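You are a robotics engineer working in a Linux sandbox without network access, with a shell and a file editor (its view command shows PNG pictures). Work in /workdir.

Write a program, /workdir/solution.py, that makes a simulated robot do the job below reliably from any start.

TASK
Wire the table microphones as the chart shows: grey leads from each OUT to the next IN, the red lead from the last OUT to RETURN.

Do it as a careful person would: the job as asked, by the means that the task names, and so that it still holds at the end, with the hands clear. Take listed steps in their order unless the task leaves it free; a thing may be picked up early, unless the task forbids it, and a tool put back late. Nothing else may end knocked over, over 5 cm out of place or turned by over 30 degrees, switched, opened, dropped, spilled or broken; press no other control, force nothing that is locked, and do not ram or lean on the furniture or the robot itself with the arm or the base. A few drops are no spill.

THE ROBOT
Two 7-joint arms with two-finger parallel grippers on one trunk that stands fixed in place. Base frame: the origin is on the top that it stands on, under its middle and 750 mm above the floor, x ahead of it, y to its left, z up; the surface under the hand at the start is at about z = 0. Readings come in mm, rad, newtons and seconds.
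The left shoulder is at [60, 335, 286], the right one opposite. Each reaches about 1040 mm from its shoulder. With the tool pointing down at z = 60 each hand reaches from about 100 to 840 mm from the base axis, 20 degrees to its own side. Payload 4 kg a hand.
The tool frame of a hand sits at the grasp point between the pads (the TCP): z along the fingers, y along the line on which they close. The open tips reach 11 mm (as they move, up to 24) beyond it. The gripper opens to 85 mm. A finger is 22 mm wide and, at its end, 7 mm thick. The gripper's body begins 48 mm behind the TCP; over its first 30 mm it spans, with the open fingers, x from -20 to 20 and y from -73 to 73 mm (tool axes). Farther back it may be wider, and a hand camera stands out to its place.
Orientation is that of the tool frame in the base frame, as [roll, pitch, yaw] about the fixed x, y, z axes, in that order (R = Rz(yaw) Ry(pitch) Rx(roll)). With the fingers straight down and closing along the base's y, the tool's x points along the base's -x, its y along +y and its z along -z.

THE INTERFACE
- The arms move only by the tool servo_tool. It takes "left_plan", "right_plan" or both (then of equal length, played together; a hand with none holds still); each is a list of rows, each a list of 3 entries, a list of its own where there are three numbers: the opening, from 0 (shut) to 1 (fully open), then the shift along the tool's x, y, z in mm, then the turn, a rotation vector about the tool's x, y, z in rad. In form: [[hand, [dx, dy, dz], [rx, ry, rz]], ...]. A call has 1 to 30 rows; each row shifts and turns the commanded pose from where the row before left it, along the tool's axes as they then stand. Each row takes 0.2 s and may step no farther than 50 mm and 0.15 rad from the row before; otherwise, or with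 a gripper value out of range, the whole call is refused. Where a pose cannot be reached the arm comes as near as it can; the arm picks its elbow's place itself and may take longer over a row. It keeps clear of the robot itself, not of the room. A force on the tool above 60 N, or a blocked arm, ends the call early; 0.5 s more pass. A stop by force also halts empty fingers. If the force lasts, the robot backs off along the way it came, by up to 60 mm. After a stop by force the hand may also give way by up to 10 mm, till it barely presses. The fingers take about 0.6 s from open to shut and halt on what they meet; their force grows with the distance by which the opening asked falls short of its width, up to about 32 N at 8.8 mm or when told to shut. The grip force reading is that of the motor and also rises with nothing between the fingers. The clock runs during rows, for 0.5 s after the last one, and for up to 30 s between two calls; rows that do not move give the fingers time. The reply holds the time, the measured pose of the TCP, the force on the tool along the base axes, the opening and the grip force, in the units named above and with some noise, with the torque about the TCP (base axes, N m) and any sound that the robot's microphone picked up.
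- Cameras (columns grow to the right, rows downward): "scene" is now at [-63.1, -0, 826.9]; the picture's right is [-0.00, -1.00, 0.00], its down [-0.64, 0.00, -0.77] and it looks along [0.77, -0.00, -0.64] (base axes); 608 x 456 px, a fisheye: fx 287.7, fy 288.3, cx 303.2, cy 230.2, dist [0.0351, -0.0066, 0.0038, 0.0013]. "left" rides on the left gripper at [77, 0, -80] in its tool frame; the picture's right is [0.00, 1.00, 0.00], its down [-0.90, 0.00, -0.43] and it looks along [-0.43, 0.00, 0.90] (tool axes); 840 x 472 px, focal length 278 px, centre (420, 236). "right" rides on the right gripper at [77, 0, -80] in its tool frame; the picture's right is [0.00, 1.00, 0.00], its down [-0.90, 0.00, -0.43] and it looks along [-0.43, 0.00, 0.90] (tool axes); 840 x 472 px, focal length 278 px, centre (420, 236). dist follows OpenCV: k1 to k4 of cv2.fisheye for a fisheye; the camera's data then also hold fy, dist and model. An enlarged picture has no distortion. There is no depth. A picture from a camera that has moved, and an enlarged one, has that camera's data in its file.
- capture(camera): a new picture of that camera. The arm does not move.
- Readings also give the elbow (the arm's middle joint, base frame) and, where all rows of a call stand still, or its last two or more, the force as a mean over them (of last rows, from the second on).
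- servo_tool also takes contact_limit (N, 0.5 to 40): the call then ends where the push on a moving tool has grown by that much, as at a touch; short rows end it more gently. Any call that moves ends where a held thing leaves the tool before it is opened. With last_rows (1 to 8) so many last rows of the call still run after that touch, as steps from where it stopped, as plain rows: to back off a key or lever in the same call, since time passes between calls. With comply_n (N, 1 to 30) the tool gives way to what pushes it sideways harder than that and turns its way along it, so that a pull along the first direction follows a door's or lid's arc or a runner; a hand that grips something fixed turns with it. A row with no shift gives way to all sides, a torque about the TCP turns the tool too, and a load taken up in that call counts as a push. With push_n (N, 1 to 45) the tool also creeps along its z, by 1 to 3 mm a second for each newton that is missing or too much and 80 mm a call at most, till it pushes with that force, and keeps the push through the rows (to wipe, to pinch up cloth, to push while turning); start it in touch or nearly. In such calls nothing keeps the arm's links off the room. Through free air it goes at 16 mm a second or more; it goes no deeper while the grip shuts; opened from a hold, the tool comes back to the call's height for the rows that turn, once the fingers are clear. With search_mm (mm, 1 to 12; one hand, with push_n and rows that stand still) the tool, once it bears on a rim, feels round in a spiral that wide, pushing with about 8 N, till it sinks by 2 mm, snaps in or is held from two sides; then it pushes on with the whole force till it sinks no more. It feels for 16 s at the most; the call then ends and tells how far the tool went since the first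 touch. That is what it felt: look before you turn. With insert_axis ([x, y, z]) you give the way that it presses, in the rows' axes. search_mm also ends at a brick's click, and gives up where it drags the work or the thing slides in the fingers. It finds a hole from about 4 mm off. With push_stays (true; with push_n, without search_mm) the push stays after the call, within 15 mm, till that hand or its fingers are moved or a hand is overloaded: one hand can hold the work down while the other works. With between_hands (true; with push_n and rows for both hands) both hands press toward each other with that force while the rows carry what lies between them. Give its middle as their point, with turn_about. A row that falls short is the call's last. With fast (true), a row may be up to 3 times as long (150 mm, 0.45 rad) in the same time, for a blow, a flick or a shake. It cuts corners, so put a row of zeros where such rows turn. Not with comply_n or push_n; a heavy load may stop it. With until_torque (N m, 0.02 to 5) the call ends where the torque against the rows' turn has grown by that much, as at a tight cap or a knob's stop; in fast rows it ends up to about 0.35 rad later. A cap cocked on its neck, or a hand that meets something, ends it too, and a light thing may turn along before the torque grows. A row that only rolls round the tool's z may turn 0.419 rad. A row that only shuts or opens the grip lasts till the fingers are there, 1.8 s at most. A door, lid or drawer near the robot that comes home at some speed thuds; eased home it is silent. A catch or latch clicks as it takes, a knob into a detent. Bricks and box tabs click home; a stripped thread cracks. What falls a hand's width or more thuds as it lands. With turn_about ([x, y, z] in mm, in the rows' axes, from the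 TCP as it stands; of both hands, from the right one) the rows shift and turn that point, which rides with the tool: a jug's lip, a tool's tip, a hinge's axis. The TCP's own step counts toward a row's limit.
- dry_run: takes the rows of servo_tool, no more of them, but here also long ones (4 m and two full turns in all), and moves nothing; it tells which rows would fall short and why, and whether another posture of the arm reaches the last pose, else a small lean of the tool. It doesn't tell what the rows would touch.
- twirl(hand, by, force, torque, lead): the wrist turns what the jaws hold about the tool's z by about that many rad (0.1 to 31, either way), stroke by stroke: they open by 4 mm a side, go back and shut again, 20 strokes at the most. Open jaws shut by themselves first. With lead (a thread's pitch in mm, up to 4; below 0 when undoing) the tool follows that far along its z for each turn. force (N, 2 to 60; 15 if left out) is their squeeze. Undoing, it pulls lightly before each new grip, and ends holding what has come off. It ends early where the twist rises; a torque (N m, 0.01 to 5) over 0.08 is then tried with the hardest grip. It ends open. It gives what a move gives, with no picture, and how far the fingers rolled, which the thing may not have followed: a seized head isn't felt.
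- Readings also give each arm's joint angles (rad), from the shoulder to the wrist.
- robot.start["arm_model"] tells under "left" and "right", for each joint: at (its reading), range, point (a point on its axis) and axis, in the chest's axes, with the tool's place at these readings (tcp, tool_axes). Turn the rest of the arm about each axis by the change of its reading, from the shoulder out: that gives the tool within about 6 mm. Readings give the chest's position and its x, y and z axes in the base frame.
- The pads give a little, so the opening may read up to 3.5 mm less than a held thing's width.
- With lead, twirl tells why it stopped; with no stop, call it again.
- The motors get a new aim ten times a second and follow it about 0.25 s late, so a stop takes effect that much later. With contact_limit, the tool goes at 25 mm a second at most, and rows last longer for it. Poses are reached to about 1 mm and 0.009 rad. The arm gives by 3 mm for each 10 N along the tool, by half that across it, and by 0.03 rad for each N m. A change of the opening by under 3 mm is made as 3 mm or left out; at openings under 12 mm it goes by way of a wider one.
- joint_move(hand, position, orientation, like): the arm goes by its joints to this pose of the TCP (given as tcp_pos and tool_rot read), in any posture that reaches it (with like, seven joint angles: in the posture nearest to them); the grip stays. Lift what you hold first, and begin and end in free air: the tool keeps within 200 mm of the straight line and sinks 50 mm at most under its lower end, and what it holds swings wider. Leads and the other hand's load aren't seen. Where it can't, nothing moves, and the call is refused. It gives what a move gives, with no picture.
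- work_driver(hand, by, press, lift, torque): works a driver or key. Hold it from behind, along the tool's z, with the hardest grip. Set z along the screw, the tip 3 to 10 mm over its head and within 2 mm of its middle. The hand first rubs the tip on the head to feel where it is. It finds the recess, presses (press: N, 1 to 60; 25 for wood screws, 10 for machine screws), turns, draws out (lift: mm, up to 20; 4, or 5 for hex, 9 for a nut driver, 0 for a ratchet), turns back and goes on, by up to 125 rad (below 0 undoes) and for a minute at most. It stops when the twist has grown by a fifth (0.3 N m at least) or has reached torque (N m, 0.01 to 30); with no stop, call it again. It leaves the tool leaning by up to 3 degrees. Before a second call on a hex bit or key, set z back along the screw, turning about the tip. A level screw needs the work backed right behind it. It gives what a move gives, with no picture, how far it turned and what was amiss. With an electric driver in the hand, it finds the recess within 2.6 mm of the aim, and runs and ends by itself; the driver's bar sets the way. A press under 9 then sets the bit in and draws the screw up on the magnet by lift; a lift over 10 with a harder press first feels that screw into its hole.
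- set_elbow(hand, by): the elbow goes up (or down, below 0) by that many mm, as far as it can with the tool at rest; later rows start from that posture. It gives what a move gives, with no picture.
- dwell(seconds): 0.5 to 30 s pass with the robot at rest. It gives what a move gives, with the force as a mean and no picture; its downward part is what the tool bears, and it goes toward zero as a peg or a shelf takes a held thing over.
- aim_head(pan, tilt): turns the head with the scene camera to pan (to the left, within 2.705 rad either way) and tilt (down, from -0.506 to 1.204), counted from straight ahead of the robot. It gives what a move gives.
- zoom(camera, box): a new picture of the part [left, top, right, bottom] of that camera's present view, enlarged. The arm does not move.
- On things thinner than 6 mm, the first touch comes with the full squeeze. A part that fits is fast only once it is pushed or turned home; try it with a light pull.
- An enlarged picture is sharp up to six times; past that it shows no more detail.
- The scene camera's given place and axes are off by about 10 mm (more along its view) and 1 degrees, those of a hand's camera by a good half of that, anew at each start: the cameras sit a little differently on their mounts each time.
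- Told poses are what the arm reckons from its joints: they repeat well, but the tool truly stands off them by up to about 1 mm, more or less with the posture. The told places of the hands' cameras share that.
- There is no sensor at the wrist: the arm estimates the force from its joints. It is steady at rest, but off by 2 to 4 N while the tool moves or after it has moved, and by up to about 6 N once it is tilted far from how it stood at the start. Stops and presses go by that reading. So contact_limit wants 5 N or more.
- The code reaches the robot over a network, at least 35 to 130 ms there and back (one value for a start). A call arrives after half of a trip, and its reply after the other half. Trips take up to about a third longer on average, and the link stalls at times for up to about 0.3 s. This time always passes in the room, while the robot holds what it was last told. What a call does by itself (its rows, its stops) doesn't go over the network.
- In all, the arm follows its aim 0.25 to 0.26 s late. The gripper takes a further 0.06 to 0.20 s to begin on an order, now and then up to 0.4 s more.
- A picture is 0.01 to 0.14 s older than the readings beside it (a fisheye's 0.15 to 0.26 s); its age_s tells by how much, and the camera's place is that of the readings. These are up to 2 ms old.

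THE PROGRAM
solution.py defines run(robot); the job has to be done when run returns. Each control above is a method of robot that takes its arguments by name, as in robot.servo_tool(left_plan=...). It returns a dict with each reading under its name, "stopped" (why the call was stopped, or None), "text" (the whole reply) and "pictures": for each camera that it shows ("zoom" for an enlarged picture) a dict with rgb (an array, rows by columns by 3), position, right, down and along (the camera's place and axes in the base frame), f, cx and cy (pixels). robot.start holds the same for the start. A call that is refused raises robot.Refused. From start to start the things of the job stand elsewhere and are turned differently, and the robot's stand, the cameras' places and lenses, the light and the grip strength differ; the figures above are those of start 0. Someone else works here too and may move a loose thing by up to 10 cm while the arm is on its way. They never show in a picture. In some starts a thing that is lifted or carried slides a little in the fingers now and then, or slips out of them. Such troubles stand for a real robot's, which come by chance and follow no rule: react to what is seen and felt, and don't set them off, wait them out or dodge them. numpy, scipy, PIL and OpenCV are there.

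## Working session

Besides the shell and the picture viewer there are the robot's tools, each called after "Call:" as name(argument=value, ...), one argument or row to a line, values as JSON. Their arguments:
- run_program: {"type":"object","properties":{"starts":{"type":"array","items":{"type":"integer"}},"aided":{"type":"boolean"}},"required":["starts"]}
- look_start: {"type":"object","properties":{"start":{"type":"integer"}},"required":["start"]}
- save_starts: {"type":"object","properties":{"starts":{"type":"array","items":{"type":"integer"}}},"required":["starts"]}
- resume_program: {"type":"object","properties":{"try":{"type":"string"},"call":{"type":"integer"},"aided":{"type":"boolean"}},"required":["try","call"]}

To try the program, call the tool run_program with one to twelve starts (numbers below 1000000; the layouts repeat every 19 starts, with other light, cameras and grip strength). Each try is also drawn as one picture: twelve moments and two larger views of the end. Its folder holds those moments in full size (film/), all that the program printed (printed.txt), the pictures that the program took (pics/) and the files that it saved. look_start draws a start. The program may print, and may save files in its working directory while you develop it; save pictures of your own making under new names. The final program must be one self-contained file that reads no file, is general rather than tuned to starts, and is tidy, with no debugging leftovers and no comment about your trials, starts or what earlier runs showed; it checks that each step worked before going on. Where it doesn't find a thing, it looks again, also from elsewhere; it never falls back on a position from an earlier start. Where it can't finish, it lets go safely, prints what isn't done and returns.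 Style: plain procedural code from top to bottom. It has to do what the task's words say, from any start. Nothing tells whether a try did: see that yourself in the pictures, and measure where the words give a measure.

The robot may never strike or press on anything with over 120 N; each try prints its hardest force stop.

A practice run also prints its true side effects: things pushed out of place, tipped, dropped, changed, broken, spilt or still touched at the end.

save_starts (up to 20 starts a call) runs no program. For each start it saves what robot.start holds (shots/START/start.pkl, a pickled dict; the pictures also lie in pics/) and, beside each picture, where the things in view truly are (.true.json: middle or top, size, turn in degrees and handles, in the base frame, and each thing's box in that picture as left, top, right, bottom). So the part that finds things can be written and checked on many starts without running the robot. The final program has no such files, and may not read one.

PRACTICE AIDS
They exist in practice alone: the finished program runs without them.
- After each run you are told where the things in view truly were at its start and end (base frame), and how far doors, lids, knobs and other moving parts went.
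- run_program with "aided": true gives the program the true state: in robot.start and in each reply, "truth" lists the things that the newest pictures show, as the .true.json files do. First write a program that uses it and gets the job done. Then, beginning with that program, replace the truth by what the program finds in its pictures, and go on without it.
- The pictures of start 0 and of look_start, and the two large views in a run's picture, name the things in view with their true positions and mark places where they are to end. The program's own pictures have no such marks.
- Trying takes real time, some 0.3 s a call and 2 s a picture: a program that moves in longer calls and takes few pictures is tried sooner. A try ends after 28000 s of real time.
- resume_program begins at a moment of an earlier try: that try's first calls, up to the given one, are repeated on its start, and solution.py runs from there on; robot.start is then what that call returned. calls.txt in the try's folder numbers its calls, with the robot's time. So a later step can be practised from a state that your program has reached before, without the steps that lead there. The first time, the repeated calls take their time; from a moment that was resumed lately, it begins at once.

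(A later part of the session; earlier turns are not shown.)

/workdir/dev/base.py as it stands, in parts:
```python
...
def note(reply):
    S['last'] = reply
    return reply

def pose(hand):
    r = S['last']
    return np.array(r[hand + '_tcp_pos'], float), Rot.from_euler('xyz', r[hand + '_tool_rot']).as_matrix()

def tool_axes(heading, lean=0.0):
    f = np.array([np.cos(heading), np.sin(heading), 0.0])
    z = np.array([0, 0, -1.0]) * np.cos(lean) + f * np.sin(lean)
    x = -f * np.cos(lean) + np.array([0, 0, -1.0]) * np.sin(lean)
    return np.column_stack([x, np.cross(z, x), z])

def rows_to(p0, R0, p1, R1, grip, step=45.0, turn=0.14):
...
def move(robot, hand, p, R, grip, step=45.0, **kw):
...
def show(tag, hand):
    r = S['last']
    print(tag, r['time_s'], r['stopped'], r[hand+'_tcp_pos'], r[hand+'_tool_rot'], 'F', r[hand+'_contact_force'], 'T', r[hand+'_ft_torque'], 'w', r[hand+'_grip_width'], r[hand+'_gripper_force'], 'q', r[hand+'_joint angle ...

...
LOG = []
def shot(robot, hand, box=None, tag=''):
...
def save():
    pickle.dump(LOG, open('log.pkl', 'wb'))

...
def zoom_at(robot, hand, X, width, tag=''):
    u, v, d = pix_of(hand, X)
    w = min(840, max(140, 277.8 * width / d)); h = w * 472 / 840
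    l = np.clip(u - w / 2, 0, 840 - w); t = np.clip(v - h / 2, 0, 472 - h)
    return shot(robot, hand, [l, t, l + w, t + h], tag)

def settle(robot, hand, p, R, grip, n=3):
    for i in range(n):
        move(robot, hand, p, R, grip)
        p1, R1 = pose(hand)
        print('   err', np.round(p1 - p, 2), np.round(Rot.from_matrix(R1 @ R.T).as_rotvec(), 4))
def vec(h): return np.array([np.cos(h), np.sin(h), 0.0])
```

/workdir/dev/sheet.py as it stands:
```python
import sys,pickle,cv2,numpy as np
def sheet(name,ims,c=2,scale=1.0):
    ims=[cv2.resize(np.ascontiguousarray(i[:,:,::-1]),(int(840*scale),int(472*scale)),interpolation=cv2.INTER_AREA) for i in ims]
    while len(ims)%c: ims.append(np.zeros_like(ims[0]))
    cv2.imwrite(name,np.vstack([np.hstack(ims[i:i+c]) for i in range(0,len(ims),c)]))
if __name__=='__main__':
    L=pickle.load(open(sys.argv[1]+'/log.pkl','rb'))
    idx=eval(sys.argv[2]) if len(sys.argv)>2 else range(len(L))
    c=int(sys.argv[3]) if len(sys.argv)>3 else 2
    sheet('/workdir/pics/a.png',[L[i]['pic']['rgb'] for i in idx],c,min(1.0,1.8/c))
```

Call:
resume_program(
  try="runs/005_start0",
  call=42,
)

```text
start 0: the program ran to its end; ended at 115 s after 64 calls; force stops 0; side effects: none; picture: runs/006_start0/film.png
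truly, at the start (base frame, mm): short grey lead middle [541.0, 98.0, 3.0]; grey plug middle [591.0, 24.0, 7.0], turned -176.0 degrees; grey plug middle [501.0, 18.0, 7.0], turned -176.0 degrees; short grey lead middle [387.0, 139.0, 3.0]; grey plug middle [466.0, 96.0, 7.0], turned -149.0 degrees; grey plug middle [389.0, 49.0, 7.0], turned -149.0 degrees; short grey lead middle [200.0, 137.0, 3.0]; grey plug middle [243.0, 61.0, 7.0], turned -178.0 degrees; grey plug middle [153.0, 58.0, 7.0], turned -178.0 degrees; long red lead middle [459.0, 207.0, 2.0]; red plug middle [754.0, 43.0, 7.0], turned 172.0 degrees; red plug middle [130.0, 131.0, 7.0], turned 172.0 degrees; green table microphone middle [296.0, -133.0, 126.0], turned 179.0 degrees; yellow table microphone middle [467.0, -134.0, 126.0], turned 172.0 degrees; wiring chart middle [376.0, -333.0, 133.0], turned 179.0 degrees; blue table microphone middle [138.0, -127.0, 126.0], turned 173.0 degrees
truly, at the end (base frame, mm): short grey lead middle [576.0, 16.0, 11.0]; grey plug middle [619.0, -81.0, 30.0], turned -170.0 degrees; grey plug middle [519.0, -39.0, 7.0], turned 172.0 degrees; short grey lead middle [387.0, 139.0, 3.0]; grey plug middle [466.0, 96.0, 7.0], turned -149.0 degrees; grey plug middle [389.0, 49.0, 7.0], turned -149.0 degrees; short grey lead middle [200.0, 137.0, 3.0]; grey plug middle [243.0, 61.0, 7.0], turned -178.0 degrees; grey plug middle [153.0, 58.0, 7.0], turned -178.0 degrees; long red lead middle [459.0, 207.0, 2.0]; red plug middle [754.0, 43.0, 7.0], turned 172.0 degrees; red plug middle [130.0, 131.0, 7.0], turned 172.0 degrees; yellow table microphone middle [462.0, -152.0, 126.0], turned 169.0 degrees; control unit middle [671.0, -149.0, 39.0], turned -170.0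 degrees; green table microphone middle [296.0, -133.0, 126.0], turned 179.0 degrees; black knob middle [825.0, -60.0, 13.0], turned 0.0 degrees
12.2, -0.3] None []
9 depth 9.16 lat -1.9 0.0 F -6.9 [1.6, 6.8, -3.5] None []
10 depth 9.64 lat -1.88 -0.06 F -8.0 [2.1, 7.8, -3.4] None []
11 depth 12.03 lat -2.02 0.04 F -6.9 [2.9, 6.6, -3.7] None []
12 depth 12.34 lat -1.96 0.14 F -8.4 [2.9, 8.1, -3.3] None []
13 depth 13.3 lat -1.9 0.14 F -10.5 [2.4, 10.3, -2.7] None []
14 depth 13.6 lat -1.94 0.14 F -11.3 [2.2, 11.1, -2.5] None []
15 depth 15.68 lat -3.02 -0.26 F -11.5 [2.8, 11.2, -3.1] None []
16 depth 15.68 lat -3.02 -0.26 F -13.3 [2.1, 13.1, -1.0] None []
17 depth 16.41 lat -3.61 -0.16 F -14.2 [2.3, 14.0, -1.0] None []
18 depth 20.75 lat -2.98 -0.2 F -11.1 [3.4, 10.8, -2.3] None []
19 depth 22.27 lat -2.91 -0.3 F -11.2 [3.1, 10.9, -2.1] None []
20 depth 23.85 lat -3.12 -0.2 F -10.7 [1.5, 10.6, -1.4] None []
21 depth 23.95 lat -3.13 -0.1 F -11.7 [1.7, 11.6, -1.3] None []
22 depth 26.93 lat -2.85 -0.06 F -10.1 [2.2, 9.9, -1.3] None []
23 depth 28.29 lat -3.03 -0.2 F -10.7 [2.0, 10.5, -1.1] None []
24 depth 29.62 lat -2.9 -0.2 F -11.0 [2.0, 10.8, -1.4] None []
25 depth 30.64 lat -2.88 -0.2 F -11.0 [1.9, 10.8, -1.0] None []
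26 depth 30.56 lat -2.87 -0.16 F -7.9 [3.4, 7.5, -2.1] None []
27 depth 30.63 lat -2.7 -0.2 F -5.3 [3.4, 4.9, -4.1] None []
28 depth 30.58 lat -2.58 -0.13 F -3.7 [4.1, 3.2, -4.6] None []
29 depth 29.56 lat -1.45 -0.27 F -1.8 [2.7, 1.5, -4.3] None []
30 depth 27.91 lat -0.88 -0.07 F -0.4 [1.9, 0.2, -4.0] None []
31 depth 26.55 lat -0.8 -0.1 F 0.9 [1.1, -1.0, -3.9] None []
32 depth 22.45 lat -0.72 -0.03 F -3.1 [0.5, 3.1, -3.4] None []
33 depth 21.89 lat -0.22 -0.03 F -1.8 [0.3, 1.8, -4.2] None []
34 depth 19.16 lat -0.82 0.96 F -0.8 [0.1, 0.8, -1.3] None []
35 depth 17.88 lat -0.56 0.56 F -0.1 [0.5, 0.0, -0.9] None []
36 depth 15.76 lat -0.59 0.36 F -0.1 [0.7, 0.0, -1.2] None []
37 depth 13.48 lat -0.29 0.26 F -0.7 [0.6, 0.6, -1.2] None []
38 depth 11.46 lat -1.14 0.06 F -1.4 [0.4, 1.4, -1.3] None []
39 depth 9.19 lat -0.75 0.86 F -1.6 [0.0, 1.6, -1.2] None []
40 depth 8.25 lat -0.22 0.56 F -1.9 [0.4, 1.9, -1.1] None []
41 depth 6.24 lat -0.17 0.76 F -1.9 [0.7, 1.8, -1.5] None []
42 depth 4.01 lat -0.99 0.56 F -1.6 [0.1, 1.6, -1.9] None []
43 depth 2.23 lat -0.76 0.36 F -1.0 [0.3, 1.0, -1.6] None []
44 depth -0.31 lat -0.13 0.46 F -0.9 [-0.4, 1.0, -1.2] None []
45 depth -2.34 lat -0.98 1.06 F -0.3 [-0.8, 0.4, -1.7] None []
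open 113.3 None [516.8, -22.4, 50.9] [3.14, 0.251, 1.443] F [-0.7, 0.5, -1.7] T [-0.27, -0.26, 0.2] w 34.0 0.0 q [0.82, 0.881, 0.506, 1.503, -0.824, 0.908, -1.391]
```

```bash
cd /workdir; cat runs/006*/printed.txt | cut -c1-160; python3 dev/sheet.py runs/006* "range(0,8)" 3
```

```text
   err [-0.41 -0.03 -1.28] [ 0.0041 -0.0011  0.0051]
down 52.8 None [504.0, 14.8, 25.5] [-3.14, 0.246, 0.948] F [-0.3, -0.1, -0.2] T [0.07, -0.07, 0.3] w 34.4 0.1 q [0.702, 0.92, 0.398, 1.473, -0.695, 0.967, -0.93
shut 54.3 None [503.7, 14.7, 26.6] [-3.14, 0.246, 0.946] F [-0.3, 0.0, -0.4] T [0.02, -0.07, 0.26] w 14.8 31.8 q [0.703, 0.918, 0.398, 1.473, -0.693, 0.967, -0.
tip in tool [-26.79158318   0.          27.45024319]
up 55.2 None [504.8, 15.3, 61.8] [3.138, 0.251, 0.937] F [-0.1, 2.2, -2.0] T [-0.33, -0.02, 0.0] w 14.8 31.3 q [0.703, 0.862, 0.412, 1.456, -0.661, 1.031, -0.96
   err [-0.52 -0.48 -1.17] [ 0.0021  0.0003 -0.0007]
front 56.5 None [516.7, -13.2, 48.8] [-3.141, 0.248, 1.442] F [0.0, 1.0, -2.3] T [-0.16, 0.08, 0.34] w 14.8 32.1 q [0.813, 0.88, 0.515, 1.518, -0.831, 0.906, -1
   err [ 0.23 -0.26  1.13] [ 0.0021  0.0003 -0.0027]
near 57.4 None [516.3, -21.9, 51.1] [-3.141, 0.248, 1.44] F [-0.5, 1.9, -2.4] T [-0.26, 0.19, 0.2] w 14.8 31.8 q [0.827, 0.883, 0.517, 1.501, -0.826, 0.915, -1.
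0 depth -1.6 lat -0.11 0.77 F -2.2 [-0.5, 2.3, -2.1] None []
1 depth -0.12 lat -0.41 0.67 F -2.0 [-0.5, 2.1, -1.7] None []
2 depth 0.73 lat -0.82 0.77 F -3.4 [-0.3, 3.5, -1.8] None []
3 depth 0.77 lat -0.76 0.54 F -5.5 [0.2, 5.5, -1.5] None []
4 depth 0.83 lat -0.79 0.6 F -8.2 [-0.4, 8.3, -1.2] None []
5 depth 0.79 lat -0.79 0.54 F -9.6 [-0.9, 9.8, -0.4] None []
6 depth 1.66 lat -1.75 0.5 F -10.3 [-0.5, 10.5, -0.6] None []
7 depth 3.01 lat -2.35 0.3 F -10.9 [0.4, 10.9, -0.5] None []
8 depth 3.06 lat -2.39 0.24 F -12.2 [0.5, 12.2, -0.3] None []
9 depth 9.16 lat -1.9 0.0 F -6.9 [1.6, 6.8, -3.5] None []
10 depth 9.64 lat -1.88 -0.06 F -8.0 [2.1, 7.8, -3.4] None []
11 depth 12.03 lat -2.02 0.04 F -6.9 [2.9, 6.6, -3.7] None []
12 depth 12.34 lat -1.96 0.14 F -8.4 [2.9, 8.1, -3.3] None []
13 depth 13.3 lat -1.9 0.14 F -10.5 [2.4, 10.3, -2.7] None []
14 depth 13.6 lat -1.94 0.14 F -11.3 [2.2, 11.1, -2.5] None []
15 depth 15.68 lat -3.02 -0.26 F -11.5 [2.8, 11.2, -3.1] None []
16 depth 15.68 lat -3.02 -0.26 F -13.3 [2.1, 13.1, -1.0] None []
17 depth 16.41 lat -3.61 -0.16 F -14.2 [2.3, 14.0, -1.0] None []
18 depth 20.75 lat -2.98 -0.2 F -11.1 [3.4, 10.8, -2.3] None []
19 depth 22.27 lat -2.91 -0.3 F -11.2 [3.1, 10.9, -2.1] None []
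20 depth 23.85 lat -3.12 -0.2 F -10.7 [1.5, 10.6, -1.4] None []
21 depth 23.95 lat -3.13 -0.1 F -11.7 [1.7, 11.6, -1.3] None []
22 depth 26.93 lat -2.85 -0.06 F -10.1 [2.2, 9.9, -1.3] None []
23 depth 28.29 lat -3.03 -0.2 F -10.7 [2.0, 10.5, -1.1] None []
24 depth 29.62 lat -2.9 -0.2 F -11.0 [2.0, 10.8, -1.4] None []
25 depth 30.64 lat -2.88 -0.2 F -11.0 [1.9, 10.8, -1.0] None []
26 depth 30.56 lat -2.87 -0.16 F -7.9 [3.4, 7.5, -2.1] None []
27 depth 30.63 lat -2.7 -0.2 F -5.3 [3.4, 4.9, -4.1] None []
28 depth 30.58 lat -2.58 -0.13 F -3.7 [4.1, 3.2, -4.6] None []
29 depth 29.56 lat -1.45 -0.27 F -1.8 [2.7, 1.5, -4.3] None []
30 depth 27.91 lat -0.88 -0.07 F -0.4 [1.9, 0.2, -4.0] None []
31 depth 26.55 lat -0.8 -0.1 F 0.9 [1.1, -1.0, -3.9] None []
32 depth 22.45 lat -0.72 -0.03 F -3.1 [0.5, 3.1, -3.4] None []
33 depth 21.89 lat -0.22 -0.03 F -1.8 [0.3, 1.8, -4.2] None []
34 depth 19.16 lat -0.82 0.96 F -0.8 [0.1, 0.8, -1.3] None []
35 depth 17.88 lat -0.56 0.56 F -0.1 [0.5, 0.0, -0.9] None []
36 depth 15.76 lat -0.59 0.36 F -0.1 [0.7, 0.0, -1.2] None []
37 depth 13.48 lat -0.29 0.26 F -0.7 [0.6, 0.6, -1.2] None []
38 depth 11.46 lat -1.14 0.06 F -1.4 [0.4, 1.4, -1.3] None []
39 depth 9.19 lat -0.75 0.86 F -1.6 [0.0, 1.6, -1.2] None []
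40 depth 8.25 lat -0.22 0.56 F -1.9 [0.4, 1.9, -1.1] None []
41 depth 6.24 lat -0.17 0.76 F -1.9 [0.7, 1.8, -1.5] None []
42 depth 4.01 lat -0.99 0.56 F -1.6 [0.1, 1.6, -1.9] None []
43 depth 2.23 lat -0.76 0.36 F -1.0 [0.3, 1.0, -1.6] None []
44 depth -0.31 lat -0.13 0.46 F -0.9 [-0.4, 1.0, -1.2] None []
45 depth -2.34 lat -0.98 1.06 F -0.3 [-0.8, 0.4, -1.7] None []
open 113.3 None [516.8, -22.4, 50.9] [3.14, 0.251, 1.443] F [-0.7, 0.5, -1.7] T [-0.27, -0.26, 0.2] w 34.0 0.0 q [0.82, 0.881, 0.506, 1.503, -0.824, 0.908, -1.3
```

View /workdir/pics/a.png

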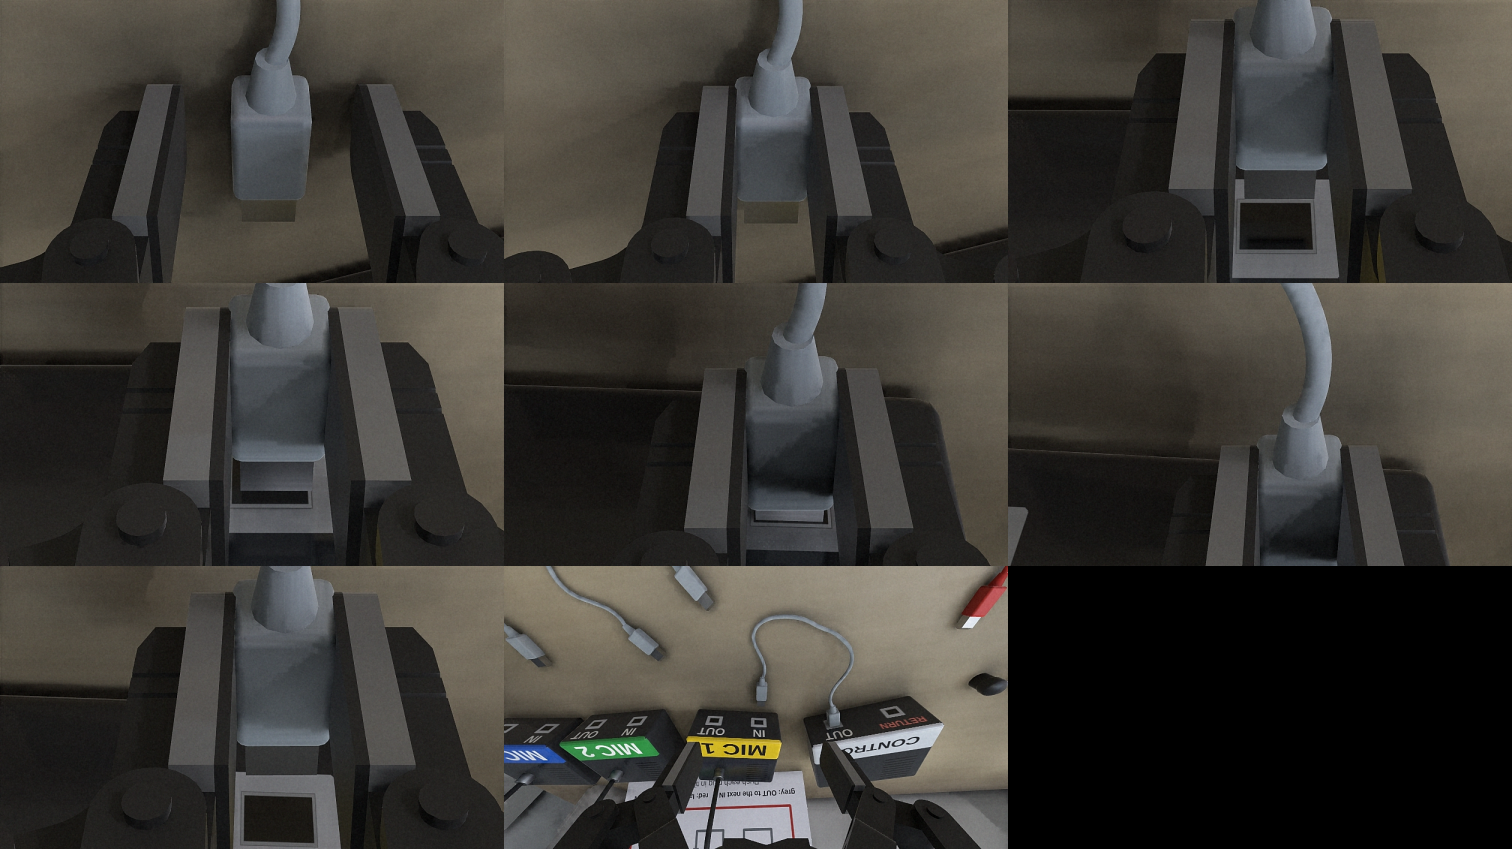

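```bash
cd /workdir; cat > dev/g1.py <<'E'
import pickle,cv2,numpy as np,json
from scipy.spatial.transform import Rotation as Rot
L=pickle.load(open('runs/004_start0/log.pkl','rb'))
cam=np.array([-3.936,-2.318,-4.203,0.001,-0.002,-0.003])
def proj(pic,X,cam=cam):
    Rc=np.array([pic['right'],pic['down'],pic['along']])
    c=(X-pic['position'])@Rc.T
    c=(c-cam[:3])@Rot.from_rotvec(cam[3:]).as_matrix()
    return np.stack([pic['f']*c[...,0]/c[...,2]+pic['cx']-.5,pic['f']*c[...,1]/c[...,2]+pic['cy']-.5],-1)
def load(p):
    d=json.load(open(p+'.json')); d={k:np.array(v) if isinstance(v,list) else v for k,v in d.items()}; d['rgb']=cv2.imread(p+'.png')[:,:,::-1]; return d
def rect(pic,o,a,b,ra,rb,k=4):
    A,B=np.meshgrid(np.arange(ra[0],ra[1],1/k),np.arange(rb[1],rb[0],-1/k))
    q=proj(pic,o+A[...,None]*a+B[...,None]*b).astype(np.float32)
    im=cv2.remap(np.ascontiguousarray(pic['rgb'][:,:,::-1]),q[...,0],q[...,1],cv2.INTER_LINEAR)
    im=np.clip(im*1.5,0,255).astype(np.uint8)
    for x in range(ra[0],ra[1],10):
        cv2.line(im,((x-ra[0])*k,0),((x-ra[0])*k,12),(0,255,0)); 
        if x%20==0: cv2.putText(im,str(x),((x-ra[0])*k-10,24),0,.4,(0,255,0))
    for y in range(rb[0],rb[1],10):
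        cv2.line(im,(0,(rb[1]-y)*k),(12,(rb[1]-y)*k),(0,255,0)); cv2.putText(im,str(y),(14,(rb[1]-y)*k+4),0,.4,(0,255,0))
    return im
up=np.array([0,0,1.])
rows=[]
top=load('runs/003_start0/pics/003_left')
for o,h,tag in(([478.8,-52.9,0],-1.699,'mic1'),([660.5,-85.9,0],-1.392,'ctl')):
    o=np.array(o); f=np.array([np.cos(h),np.sin(h),0]); r=np.array([f[1],-f[0],0])
    v=[l for l in L if l['tag']==tag][0]
    a=rect(v['pic'],o,r,up,(-100,100),(-40,110))
    b=rect(top,o+up*66,r,f,(-100,100),(-10,140))
    rows.append(np.hstack([a,b]))
cv2.imwrite('pics/a.png',np.vstack(rows))
E
python3 dev/g1.py
```

```text
(no output)
```

View /workdir/pics/a.png

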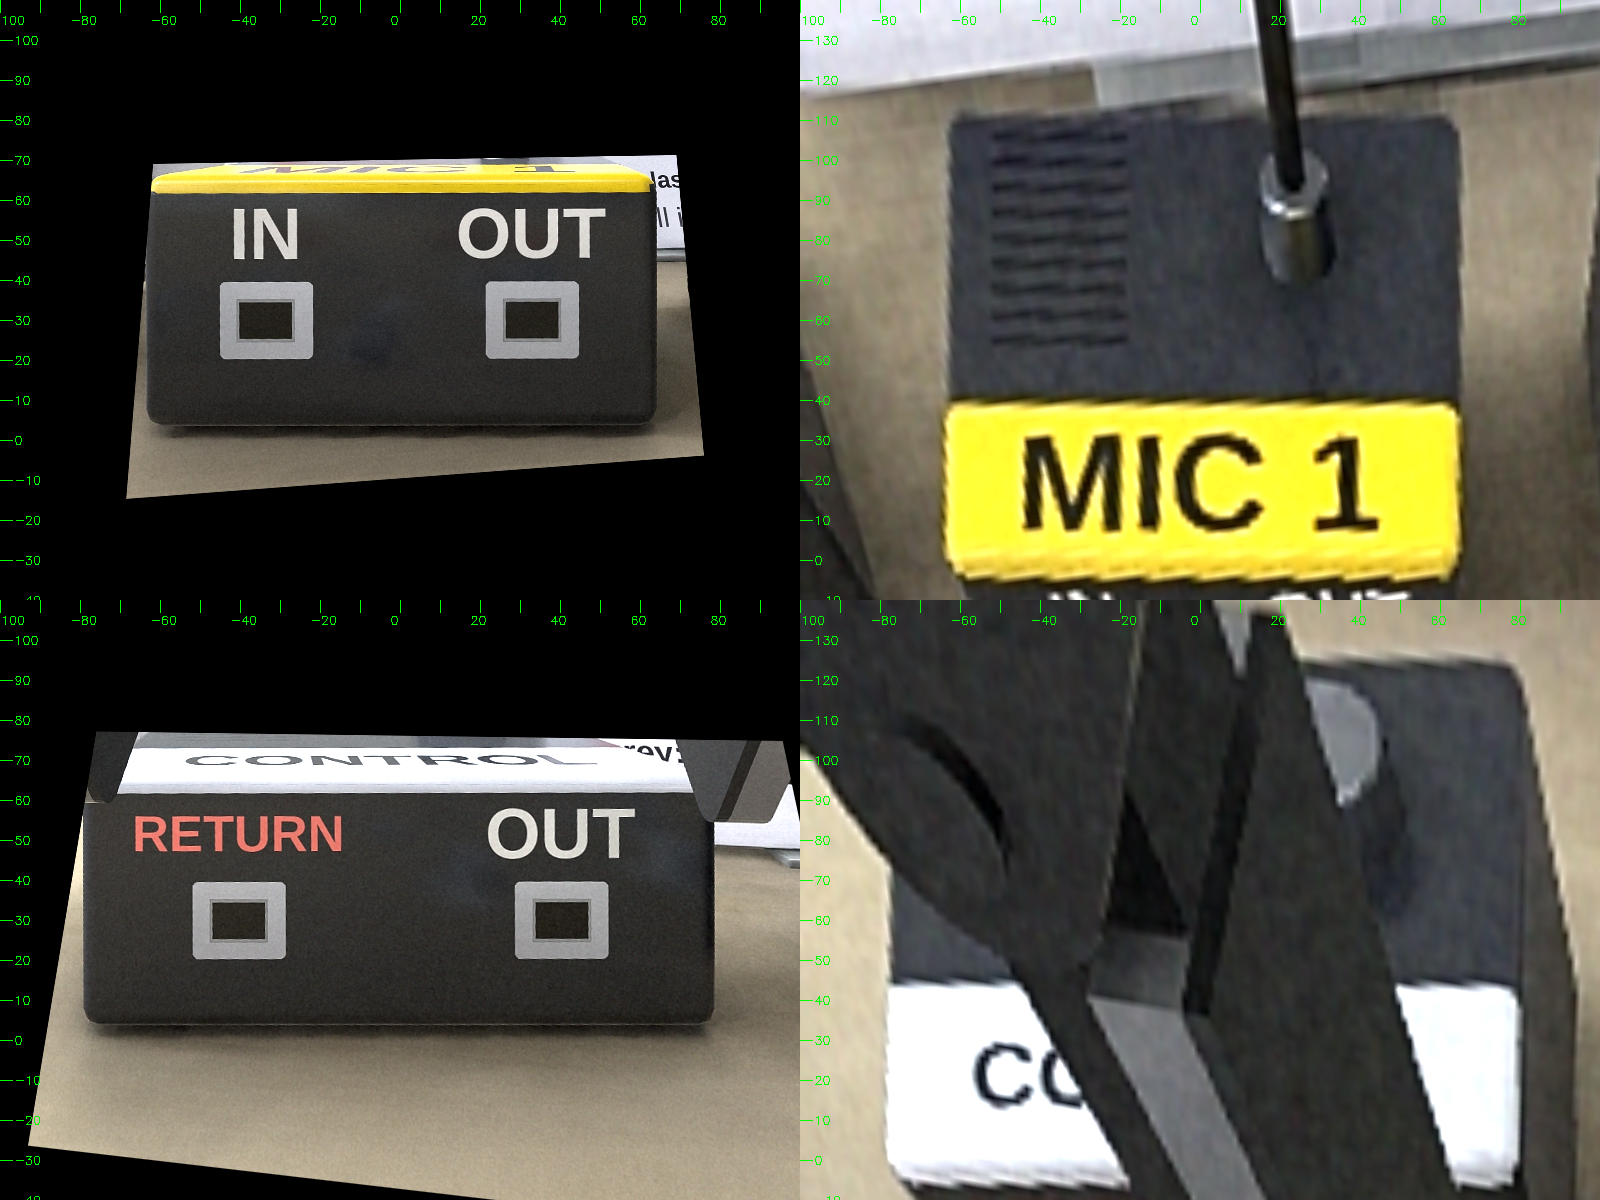

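```bash
cd /workdir; cat > dev/e5.py <<'E'
def extra(r):
    return [l for l in r['text'].split('\n') if not l.startswith(('left_', 'right_', 'left joints', 'right joints', 'time', 'chest', 'head'))]
def run(robot):
    note(robot.dwell(seconds=0.5))
    o = np.array([478.8, -52.9, 0]); hb = -1.699; f = vec(hb); rr = vec(hb - np.pi/2)
    p1, R1 = pose('left')
    move(robot, 'left', [480, 190, 130], tool_axes(-np.pi/2, 0.8), 1.0)
    shot(robot, 'left', tag='look')
    Rh = tool_axes(hb + np.pi, 0.0)
    spot = o - rr * 45 + f * 55 + [0, 0, 66 + 24]
    note(robot.servo_tool(right_plan=[[0.0, [0,0,0], [0,0,0]]]))
    r = note(robot.joint_move(hand='right', position=(spot + [0, 0, 220]).tolist(), orientation=Rot.from_matrix(Rh).as_euler('xyz').tolist())); show('jm', 'right')
    move(robot, 'right', spot + [0, 0, 60], Rh, 0.0); show('above', 'right')
    shot(robot, 'right', tag='holder')
    move(robot, 'right', spot + [0, 0, 10], Rh, 0.0); show('above', 'right')
    r = move(robot, 'right', spot + [0, 0, -8], Rh, 0.0, step=3, contact_limit=6); show('touch', 'right'); print(extra(r))
    r = note(robot.servo_tool(right_plan=[[0.0, [0,0,0], [0,0,0]]]*5, push_n=18, push_stays=True)); show('push', 'right'); print(extra(r))
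    zoom_at(robot, 'left', spot + [0,0,80], 500, 'side')
    move(robot, 'left', [330, 90, 150], tool_axes(-np.pi/2+0.7, 0.8), 1.0)
    zoom_at(robot, 'left', spot + [0,0,80], 500, 'side')
    move(robot, 'left', [480, 100, 100], tool_axes(-np.pi/2, 0.25), 0.4)
    lean = 0.25
    p0, R0 = pose('left')
    for ln in (0, 0.1, 0.25, 0.4):
        R = tool_axes(hb, ln); s = np.array([511.5, -57.1, 30]); P = s - vec(hb) * 15 - R[:, 2] * 23
        print(ln, robot.dry_run(left_plan=rows_to(p0, R0, P, R, 0.18, 20))['text'])
    for c, hp, s, hs in [([499.3, 7.8, 6.5], np.radians(-126), [511.5, -57.1, 30], -1.699)]:
        c = np.array(c); s = np.array(s)
        R = tool_axes(hp, lean)
        tipc = c - vec(hp) * 3; tipc[2] = 4.5
        p = tipc - R[:, 2] * 23
        move(robot, 'left', p + [0, 0, 40], R, 0.4)
        settle(robot, 'left', p, R, 0.4, 1); show('down', 'left')
        note(robot.servo_tool(left_plan=[[0.0, [0,0,0], [0,0,0]]]*2)); show('shut', 'left')
        p1, R1 = pose('left')
        tip = R1.T @ (c + vec(hp) * 24.5 - p1); tip[1] = 0
        move(robot, 'left', p + [0, 0, 35], R, 0.0); show('up', 'left')
        R = tool_axes(hs, lean)
        p = s - vec(hs) * 12 - R @ tip
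        settle(robot, 'left', p, R, 0.0, 1); show('front', 'left')
        zoom_at(robot, 'left', s - vec(hs) * 20, 80, 'front')
        p = s - vec(hs) * 2 - R @ tip
        settle(robot, 'left', p, R, 0.0, 1); show('near', 'left'); show('holder', 'right')
        shot(robot, 'right', tag='holder')
        for i, st in enumerate([1.5]*18 + [-2]*12):
            r = note(robot.servo_tool(left_plan=[[0.0, (R.T @ vec(hs) * st).tolist(), [0,0,0]]] + [[0.0, [0,0,0], [0,0,0]]]*2))
            p1, R1 = pose('left'); d = p1 + R1 @ tip - s
            print(i, 'depth', round(d @ vec(hs), 2), 'lat', round(d @ vec(hs - np.pi/2), 2), round(d[2], 2), 'F', round(np.dot(r['left_contact_force'], vec(hs)), 1), r['left_contact_force'], r['right_contact_force'], r['stopped'], extra(r))
        note(robot.servo_tool(left_plan=[[0.4, [0,0,0], [0,0,0]]]*2)); show('open', 'left')
        p1, R1 = pose('left')
        move(robot, 'left', p1 - R1[:, 2] * 100, R1, 1.0)
        shot(robot, 'left', tag='after')
    save()
E
cat dev/base.py dev/e5.py > solution.py
```

```text
(no output)
```

Call:
resume_program(
  try="runs/005_start0",
  call=42,
)

```text
start 0: the program ran to its end; ended at 122 s after 59 calls; force stops 0; side effects: mic is still touched; picture: runs/007_start0/film.png
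truly, at the start (base frame, mm): short grey lead middle [541.0, 98.0, 3.0]; grey plug middle [591.0, 24.0, 7.0], turned -176.0 degrees; grey plug middle [501.0, 18.0, 7.0], turned -176.0 degrees; short grey lead middle [387.0, 139.0, 3.0]; grey plug middle [466.0, 96.0, 7.0], turned -149.0 degrees; grey plug middle [389.0, 49.0, 7.0], turned -149.0 degrees; short grey lead middle [200.0, 137.0, 3.0]; grey plug middle [243.0, 61.0, 7.0], turned -178.0 degrees; grey plug middle [153.0, 58.0, 7.0], turned -178.0 degrees; long red lead middle [459.0, 207.0, 2.0]; red plug middle [754.0, 43.0, 7.0], turned 172.0 degrees; red plug middle [130.0, 131.0, 7.0], turned 172.0 degrees; green table microphone middle [296.0, -133.0, 126.0], turned 179.0 degrees; yellow table microphone middle [467.0, -134.0, 126.0], turned 172.0 degrees; wiring chart middle [376.0, -333.0, 133.0], turned 179.0 degrees; blue table microphone middle [138.0, -127.0, 126.0], turned 173.0 degrees
truly, at the end (base frame, mm): short grey lead middle [573.0, 19.0, 11.0]; grey plug middle [619.0, -81.0, 30.0], turned -170.0 degrees; grey plug middle [510.0, -32.0, 7.0], turned 170.0 degrees; short grey lead middle [387.0, 139.0, 3.0]; grey plug middle [466.0, 96.0, 7.0], turned -149.0 degrees; grey plug middle [389.0, 49.0, 7.0], turned -149.0 degrees; short grey lead middle [200.0, 137.0, 3.0]; grey plug middle [243.0, 61.0, 7.0], turned -178.0 degrees; grey plug middle [153.0, 58.0, 7.0], turned -178.0 degrees; long red lead middle [459.0, 207.0, 2.0]; red plug middle [754.0, 43.0, 7.0], turned 172.0 degrees; red plug middle [130.0, 131.0, 7.0], turned 172.0 degrees; yellow table microphone middle [467.0, -135.0, 126.0], turned 172.0 degrees; control unit middle [671.0, -149.0, 39.0], turned -170.0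 degrees; green table microphone middle [296.0, -133.0, 126.0], turned 179.0 degrees; wiring chart middle [376.0, -333.0, 133.0], turned 179.0 degrees
1.6, -2.3] [-5.3, -2.0, 18.1] None []
2 depth 2.38 lat -0.06 0.0 F -4.1 [-0.8, 4.2, -3.3] [-5.2, -2.0, 18.1] None []
3 depth 2.87 lat 0.17 -0.06 F -4.8 [-0.4, 4.9, -3.7] [-5.2, -2.0, 18.0] None []
4 depth 3.55 lat 0.39 0.0 F -6.1 [-1.1, 6.3, -2.1] [-5.1, -2.0, 18.0] None []
5 depth 4.29 lat 0.42 0.0 F -7.1 [-0.7, 7.2, -2.8] [-5.2, -2.0, 18.0] None []
6 depth 6.66 lat 0.3 -0.1 F -5.1 [-0.5, 5.2, -2.4] [-5.1, -2.0, 18.0] None []
7 depth 7.34 lat 0.43 -0.26 F -7.5 [-1.0, 7.7, -1.4] [-5.1, -2.0, 17.9] None []
8 depth 7.69 lat 0.37 -0.33 F -8.8 [-1.6, 9.1, -0.8] [-5.1, -2.0, 17.9] None []
9 depth 7.99 lat 0.53 -0.06 F -10.4 [-1.9, 10.7, -0.2] [-5.1, -2.1, 17.9] None []
10 depth 8.35 lat 0.54 -0.13 F -11.7 [-2.4, 12.1, 0.3] [-5.1, -2.0, 17.9] None []
11 depth 8.81 lat 0.57 -0.19 F -13.7 [-3.0, 14.2, 0.9] [-5.0, -2.0, 17.8] None []
12 depth 9.22 lat 0.62 -0.19 F -14.5 [-1.9, 14.9, 0.6] [-5.0, -2.1, 17.9] None []
13 depth 13.16 lat 0.3 -0.26 F -12.2 [-0.8, 12.4, -0.2] [-5.5, -2.2, 18.0] None ['heard: snap']
14 depth 13.16 lat 0.23 -0.26 F -13.1 [-0.7, 13.3, -0.7] [-5.5, -2.1, 17.9] None []
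15 depth 13.26 lat 0.28 -0.26 F -16.1 [-1.5, 16.4, 0.1] [-5.4, -2.3, 17.9] None []
16 depth 13.26 lat 0.28 -0.26 F -17.7 [-1.9, 18.1, 0.6] [-5.3, -2.3, 17.9] None []
17 depth 13.31 lat 0.17 -0.33 F -20.8 [-2.9, 21.3, 1.4] [-5.2, -2.5, 17.8] None []
18 depth 13.29 lat 0.13 -0.33 F -17.8 [-1.9, 18.2, 0.7] [-5.2, -2.5, 17.8] None []
19 depth 13.34 lat 0.13 -0.26 F -14.7 [-0.9, 14.9, -0.3] [-5.4, -2.6, 17.9] None []
20 depth 13.44 lat 0.12 -0.26 F -11.7 [0.1, 11.8, -1.3] [-5.5, -2.6, 17.9] None []
21 depth 13.44 lat 0.19 -0.26 F -8.9 [-0.3, 9.0, -1.6] [-5.3, -2.6, 17.9] None []
22 depth 13.38 lat 0.11 -0.3 F -5.9 [0.4, 5.9, -2.6] [-5.3, -2.4, 18.0] None []
23 depth 13.38 lat 0.05 -0.3 F -3.7 [1.3, 3.6, -4.0] [-5.3, -2.3, 18.1] None []
24 depth 13.33 lat 0.16 -0.23 F 0.6 [2.4, -0.9, -5.5] [-5.4, -2.3, 17.8] None []
25 depth 13.14 lat 0.26 -0.23 F 3.5 [1.8, -3.8, -5.8] [-5.4, -2.2, 18.1] None []
26 depth 12.22 lat 0.33 -0.13 F 4.8 [1.9, -5.1, -5.8] [-5.1, -2.0, 17.9] None []
27 depth 11.05 lat 0.68 -0.13 F 5.2 [1.7, -5.5, -5.8] [-5.1, -1.9, 18.0] None []
28 depth 5.46 lat 0.15 0.07 F 1.9 [-0.5, -1.9, -4.3] [-4.9, -1.9, 18.0] None []
29 depth 2.06 lat -0.25 -0.1 F -2.2 [0.5, 2.2, -2.3] [-4.9, -1.9, 17.9] None ['heard: pop']
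open 120.2 None [515.7, -26.8, 52.2] [3.14, 0.248, 1.442] F [0.8, 0.5, -1.0] T [-0.13, 0.11, 0.13] w 34.0 0.1 q [0.637, 0.843, 0.164, 1.484, -0.503, 0.785, -1.621]
```

```bash
cd /workdir; head -30 runs/007*/printed.txt | cut -c1-200; python3 dev/sheet.py runs/007* "[0,1,2,3,5,6]" 2
```

```text
jm 65.8 None [515.7, -112.9, 310.5] [-3.14, 0.002, -1.698] F [0.2, 0.0, -0.8] T [-0.05, -0.06, -0.09] w 0.0 24.4 q [0.915, 0.557, 0.857, 1.248, -0.412, 1.51, -1.812]
above 67.3 None [516.1, -114.4, 149.4] [3.14, -0.002, -1.7] F [-0.1, -0.6, 0.8] T [0.08, 0.04, -0.01] w 0.0 24.7 q [0.904, 0.709, 0.787, 1.557, -0.541, 1.108, -1.689]
above 68.4 None [517.2, -113.0, 100.8] [3.141, -0.002, -1.7] F [1.1, 0.0, 0.7] T [0.05, 0.08, -0.11] w 0.0 24.6 q [0.88, 0.775, 0.74, 1.606, -0.595, 1.0, -1.649]
touch 70.3 stopped in row 6 (right hand): the force on the tool changed by as much as was asked; the commanded pose now lies on the row's line, as far along as the tool got [516.7, -112.6, 89.7] [3.14
["stopped in row 6 (right hand): the force on the tool changed by as much as was asked; the commanded pose now lies on the row's line, as far along as the tool got"]
push 71.9 None [516.9, -112.5, 89.6] [3.141, 0.0, -1.699] F [-5.5, -2.2, 18.2] T [-0.07, 0.26, 0.02] w 0.0 21.2 q [0.873, 0.791, 0.726, 1.616, -0.607, 0.974, -1.639]
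[]
0 left hand would fall short: row 7, 8 (row 7: the arm would meet the other arm; short by 6.0 mm and 0.017 rad; no clear posture reaches the last pose from here; it does with the tool turned by [-0.03
0.1 every row is in reach
0.25 every row is in reach
0.4 every row is in reach
   err [ 0.69 -0.53  1.22] [-0.0072 -0.0015  0.0049]
down 79.3 None [505.1, 14.3, 28.0] [3.136, 0.255, 0.946] F [0.9, 0.4, -0.8] T [-0.15, 0.15, 0.04] w 34.4 0.0 q [0.489, 0.894, 0.03, 1.463, -0.368, 0.857, -1.162]
shut 80.7 None [504.7, 14.8, 27.7] [3.138, 0.255, 0.946] F [0.5, 0.3, -0.7] T [-0.1, 0.05, 0.06] w 15.3 31.3 q [0.489, 0.892, 0.03, 1.464, -0.368, 0.855, -1.162]
up 81.4 None [503.8, 15.2, 61.9] [-3.14, 0.247, 0.937] F [-0.3, 0.1, -1.9] T [0.01, 0.05, 0.07] w 15.3 32.4 q [0.503, 0.838, 0.045, 1.445, -0.349, 0.932, -1.189]
   err [ 0.22  0.04 -1.16] [-0.0028  0.0019  0.004 ]
front 82.8 None [517.5, -12.2, 50.2] [-3.14, 0.253, 1.447] F [0.4, 2.5, -1.9] T [-0.49, 0.03, 0.25] w 15.3 32.0 q [0.602, 0.834, 0.152, 1.511, -0.511, 0.771, -1.588]
   err [-0.4  -0.44  0.94] [ 0.0018 -0.0018 -0.0002]
near 83.7 None [515.6, -22.6, 52.3] [3.14, 0.248, 1.442] F [-0.4, 1.6, -2.5] T [-0.37, 0.04, 0.24] w 15.3 31.4 q [0.628, 0.838, 0.161, 1.492, -0.503, 0.782, -1.613]
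holder 83.7 None [517.0, -112.4, 89.6] [-3.141, 0.0, -1.7] F [-5.2, -2.0, 18.1] T [-0.06, 0.29, -0.02] w 0.0 21.9 q [0.873, 0.791, 0.726, 1.616, -0.607, 0.974, -1.641]
0 depth -0.09 lat -0.37 0.54 F -1.5 [-0.2, 1.5, -1.9] [-5.3, -2.0, 18.0] None []
1 depth 1.04 lat -0.21 0.64 F -1.6 [-0.2, 1.6, -2.3] [-5.3, -2.0, 18.1] None []
2 depth 2.38 lat -0.06 0.0 F -4.1 [-0.8, 4.2, -3.3] [-5.2, -2.0, 18.1] None []
3 depth 2.87 lat 0.17 -0.06 F -4.8 [-0.4, 4.9, -3.7] [-5.2, -2.0, 18.0] None []
4 depth 3.55 lat 0.39 0.0 F -6.1 [-1.1, 6.3, -2.1] [-5.1, -2.0, 18.0] None []
5 depth 4.29 lat 0.42 0.0 F -7.1 [-0.7, 7.2, -2.8] [-5.2, -2.0, 18.0] None []
6 depth 6.66 lat 0.3 -0.1 F -5.1 [-0.5, 5.2, -2.4] [-5.1, -2.0, 18.0] None []
7 depth 7.34 lat 0.43 -0.26 F -7.5 [-1.0, 7.7, -1.4] [-5.1, -2.0, 17.9] None []
8 depth 7.69 lat 0.37 -0.33 F -8.8 [-1.6, 9.1, -0.8] [-5.1, -2.0, 17.9] None []
9 depth 7.99 lat 0.53 -0.06 F -10.4 [-1.9, 10.7, -0.2] [-5.1, -2.1, 17.9] None []
```

View /workdir/pics/a.png

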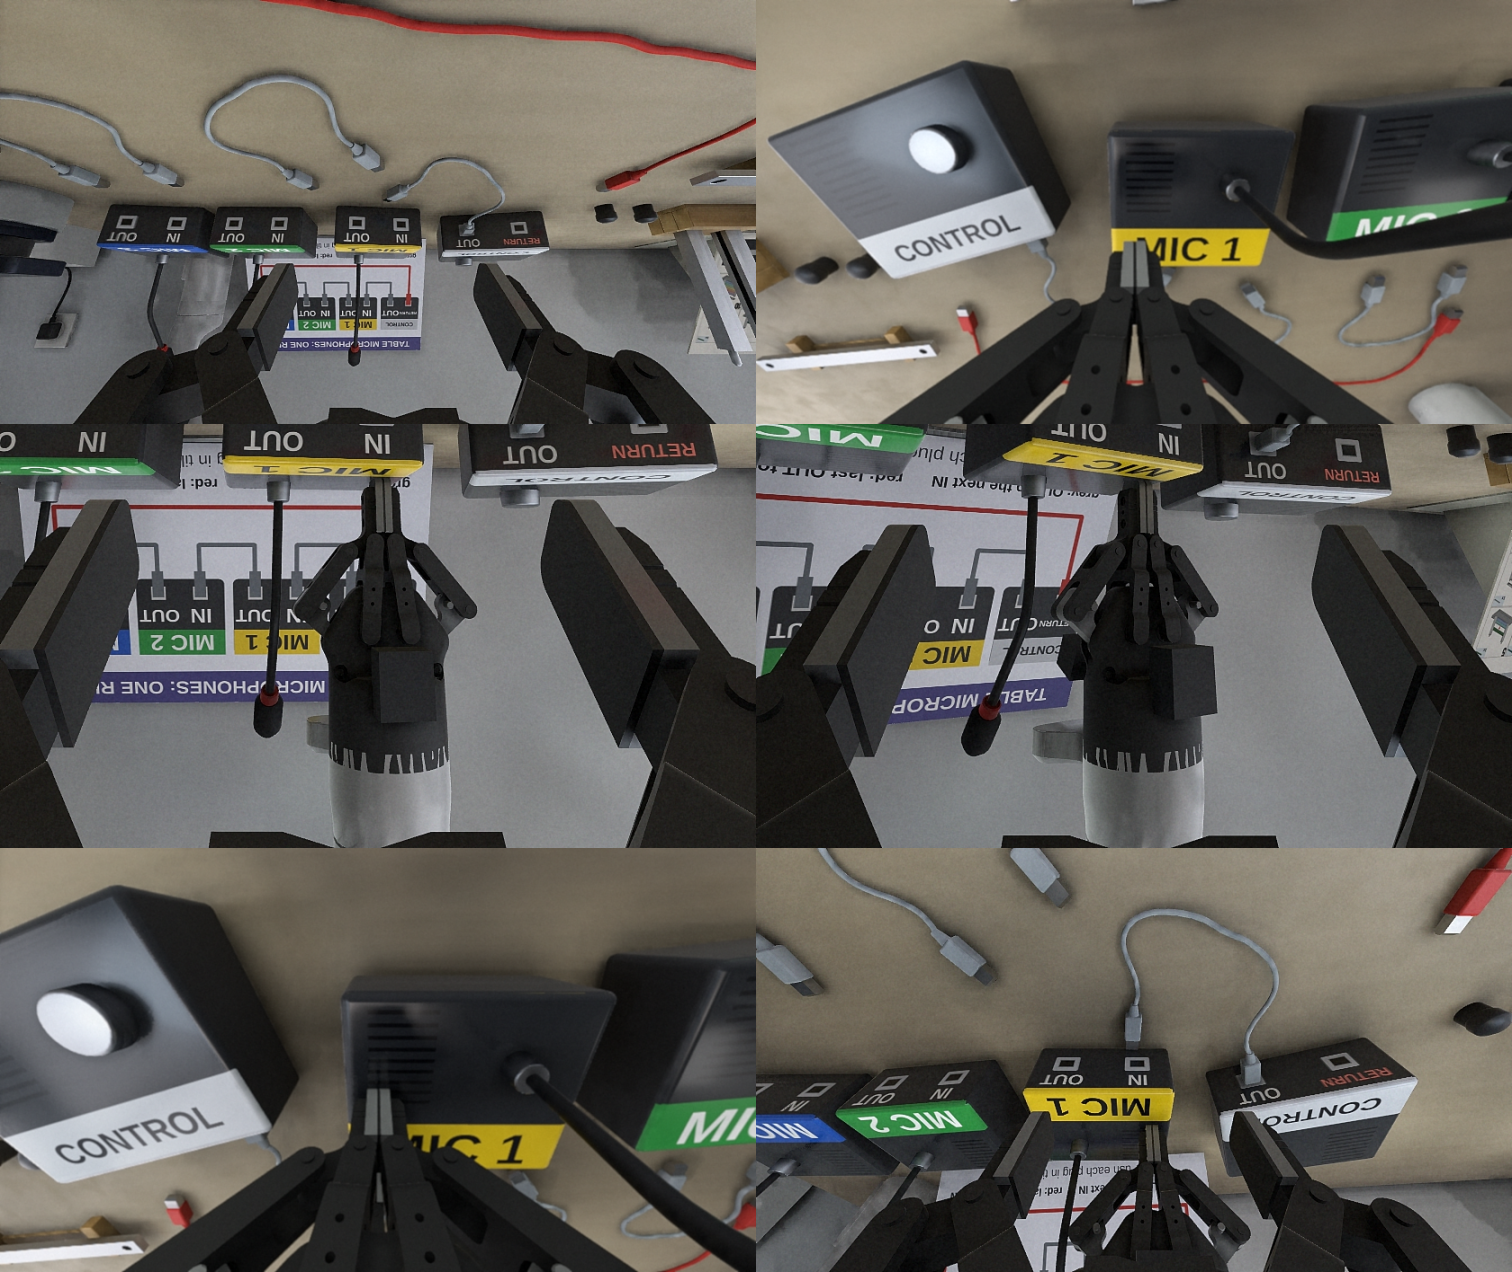

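```bash
cd /workdir; cat > dev/e6.py <<'E'
def run(robot):
    note(robot.dwell(seconds=0.5))
    move(robot, 'left', [590, 60, 200], tool_axes(-np.pi/2, 0.25), 1.0)
    move(robot, 'left', [470, 200, 300], tool_axes(-np.pi/2, 0.8), 1.0)
    p, R = pose('right')
    for k in range(3):
        move(robot, 'right', [470, -80, 340-k*0], tool_axes(-k*np.pi/2, 0), 0.0 if k != 1 else 0.4)
        if k == 0: move(robot, 'left', [470, 200, 470], tool_axes(-np.pi/2, 1.125), 1.0)
        note(robot.dwell(seconds=0.5))
        zoom_at(robot, 'left', [470, -80, 440], 600, 'hand'); LOG[-1]['other'] = pose('right')
    move(robot, 'right', [350, -200, 400], tool_axes(-np.pi/2, 0), 0.0)
    move(robot, 'left', [560, 120, 300], tool_axes(-np.pi/2, 0.5), 1.0)
    move(robot, 'left', [630, -30, 220], tool_axes(-np.pi/2-0.9, 0.7), 1.0)
    note(robot.dwell(seconds=0.5))
    shot(robot, 'left', tag='neck')
    save()
E
cat dev/base.py dev/e6.py > solution.py
cat > dev/g2.py <<'E'
import sys,glob
exec(open('dev/g1.py').read().split('up=np')[0])
L=pickle.load(open(glob.glob('runs/008*/log.pkl')[0],'rb'))
ims=[]
for l in L[:3]:
    p,R=l['other']
    ims.append(rect(l['pic'],p,np.array([-1.,0,0]),np.array([0,0,1.]),(-130,130),(-40,260),2))
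o=np.array([478.8,-52.9,0]);h=-1.699; f=np.array([np.cos(h),np.sin(h),0]); r=np.array([f[1],-f[0],0])
b=rect(L[3]['pic'],o+r*24,f,np.array([0,0,1.]),(-100,680),(0,300),2)
cv2.imwrite('pics/a.png',np.vstack([np.hstack(ims),b]))
E
```

```text
(no output)
```

Call:
resume_program(
  try="runs/005_start0",
  call=42,
)

```text
start 0: the program ran to its end; ended at 73 s after 18 calls; force stops 0; side effects: none; picture: runs/008_start0/film.png
truly, at the start (base frame, mm): short grey lead middle [541.0, 98.0, 3.0]; grey plug middle [591.0, 24.0, 7.0], turned -176.0 degrees; grey plug middle [501.0, 18.0, 7.0], turned -176.0 degrees; short grey lead middle [387.0, 139.0, 3.0]; grey plug middle [466.0, 96.0, 7.0], turned -149.0 degrees; grey plug middle [389.0, 49.0, 7.0], turned -149.0 degrees; short grey lead middle [200.0, 137.0, 3.0]; grey plug middle [243.0, 61.0, 7.0], turned -178.0 degrees; grey plug middle [153.0, 58.0, 7.0], turned -178.0 degrees; long red lead middle [459.0, 207.0, 2.0]; red plug middle [754.0, 43.0, 7.0], turned 172.0 degrees; red plug middle [130.0, 131.0, 7.0], turned 172.0 degrees; green table microphone middle [296.0, -133.0, 126.0], turned 179.0 degrees; yellow table microphone middle [467.0, -134.0, 126.0], turned 172.0 degrees; wiring chart middle [376.0, -333.0, 133.0], turned 179.0 degrees; blue table microphone middle [138.0, -127.0, 126.0], turned 173.0 degrees
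truly, at the end (base frame, mm): short grey lead middle [584.0, 32.0, 11.0]; grey plug middle [619.0, -81.0, 30.0], turned -170.0 degrees; grey plug middle [499.0, 8.0, 7.0], turned 144.0 degrees; short grey lead middle [387.0, 139.0, 3.0]; grey plug middle [466.0, 96.0, 7.0], turned -149.0 degrees; grey plug middle [389.0, 49.0, 7.0], turned -149.0 degrees; short grey lead middle [200.0, 137.0, 3.0]; grey plug middle [243.0, 61.0, 7.0], turned -178.0 degrees; grey plug middle [153.0, 58.0, 7.0], turned -178.0 degrees; long red lead middle [459.0, 207.0, 2.0]; red plug middle [130.0, 131.0, 7.0], turned 172.0 degrees; control unit middle [671.0, -149.0, 39.0], turned -170.0 degrees; yellow table microphone middle [467.0, -134.0, 126.0], turned 172.0 degrees; black knob middle [825.0, -60.0, 13.0], turned 0.0 degrees; wiring chart middle [376.0, -333.0, 133.0], turned 179.0 degrees; black knob middle [885.0, -60.0, 13.0], turned 0.0 degrees
```

```bash
cd /workdir; python3 dev/g2.py
```

```text
(no output)
```

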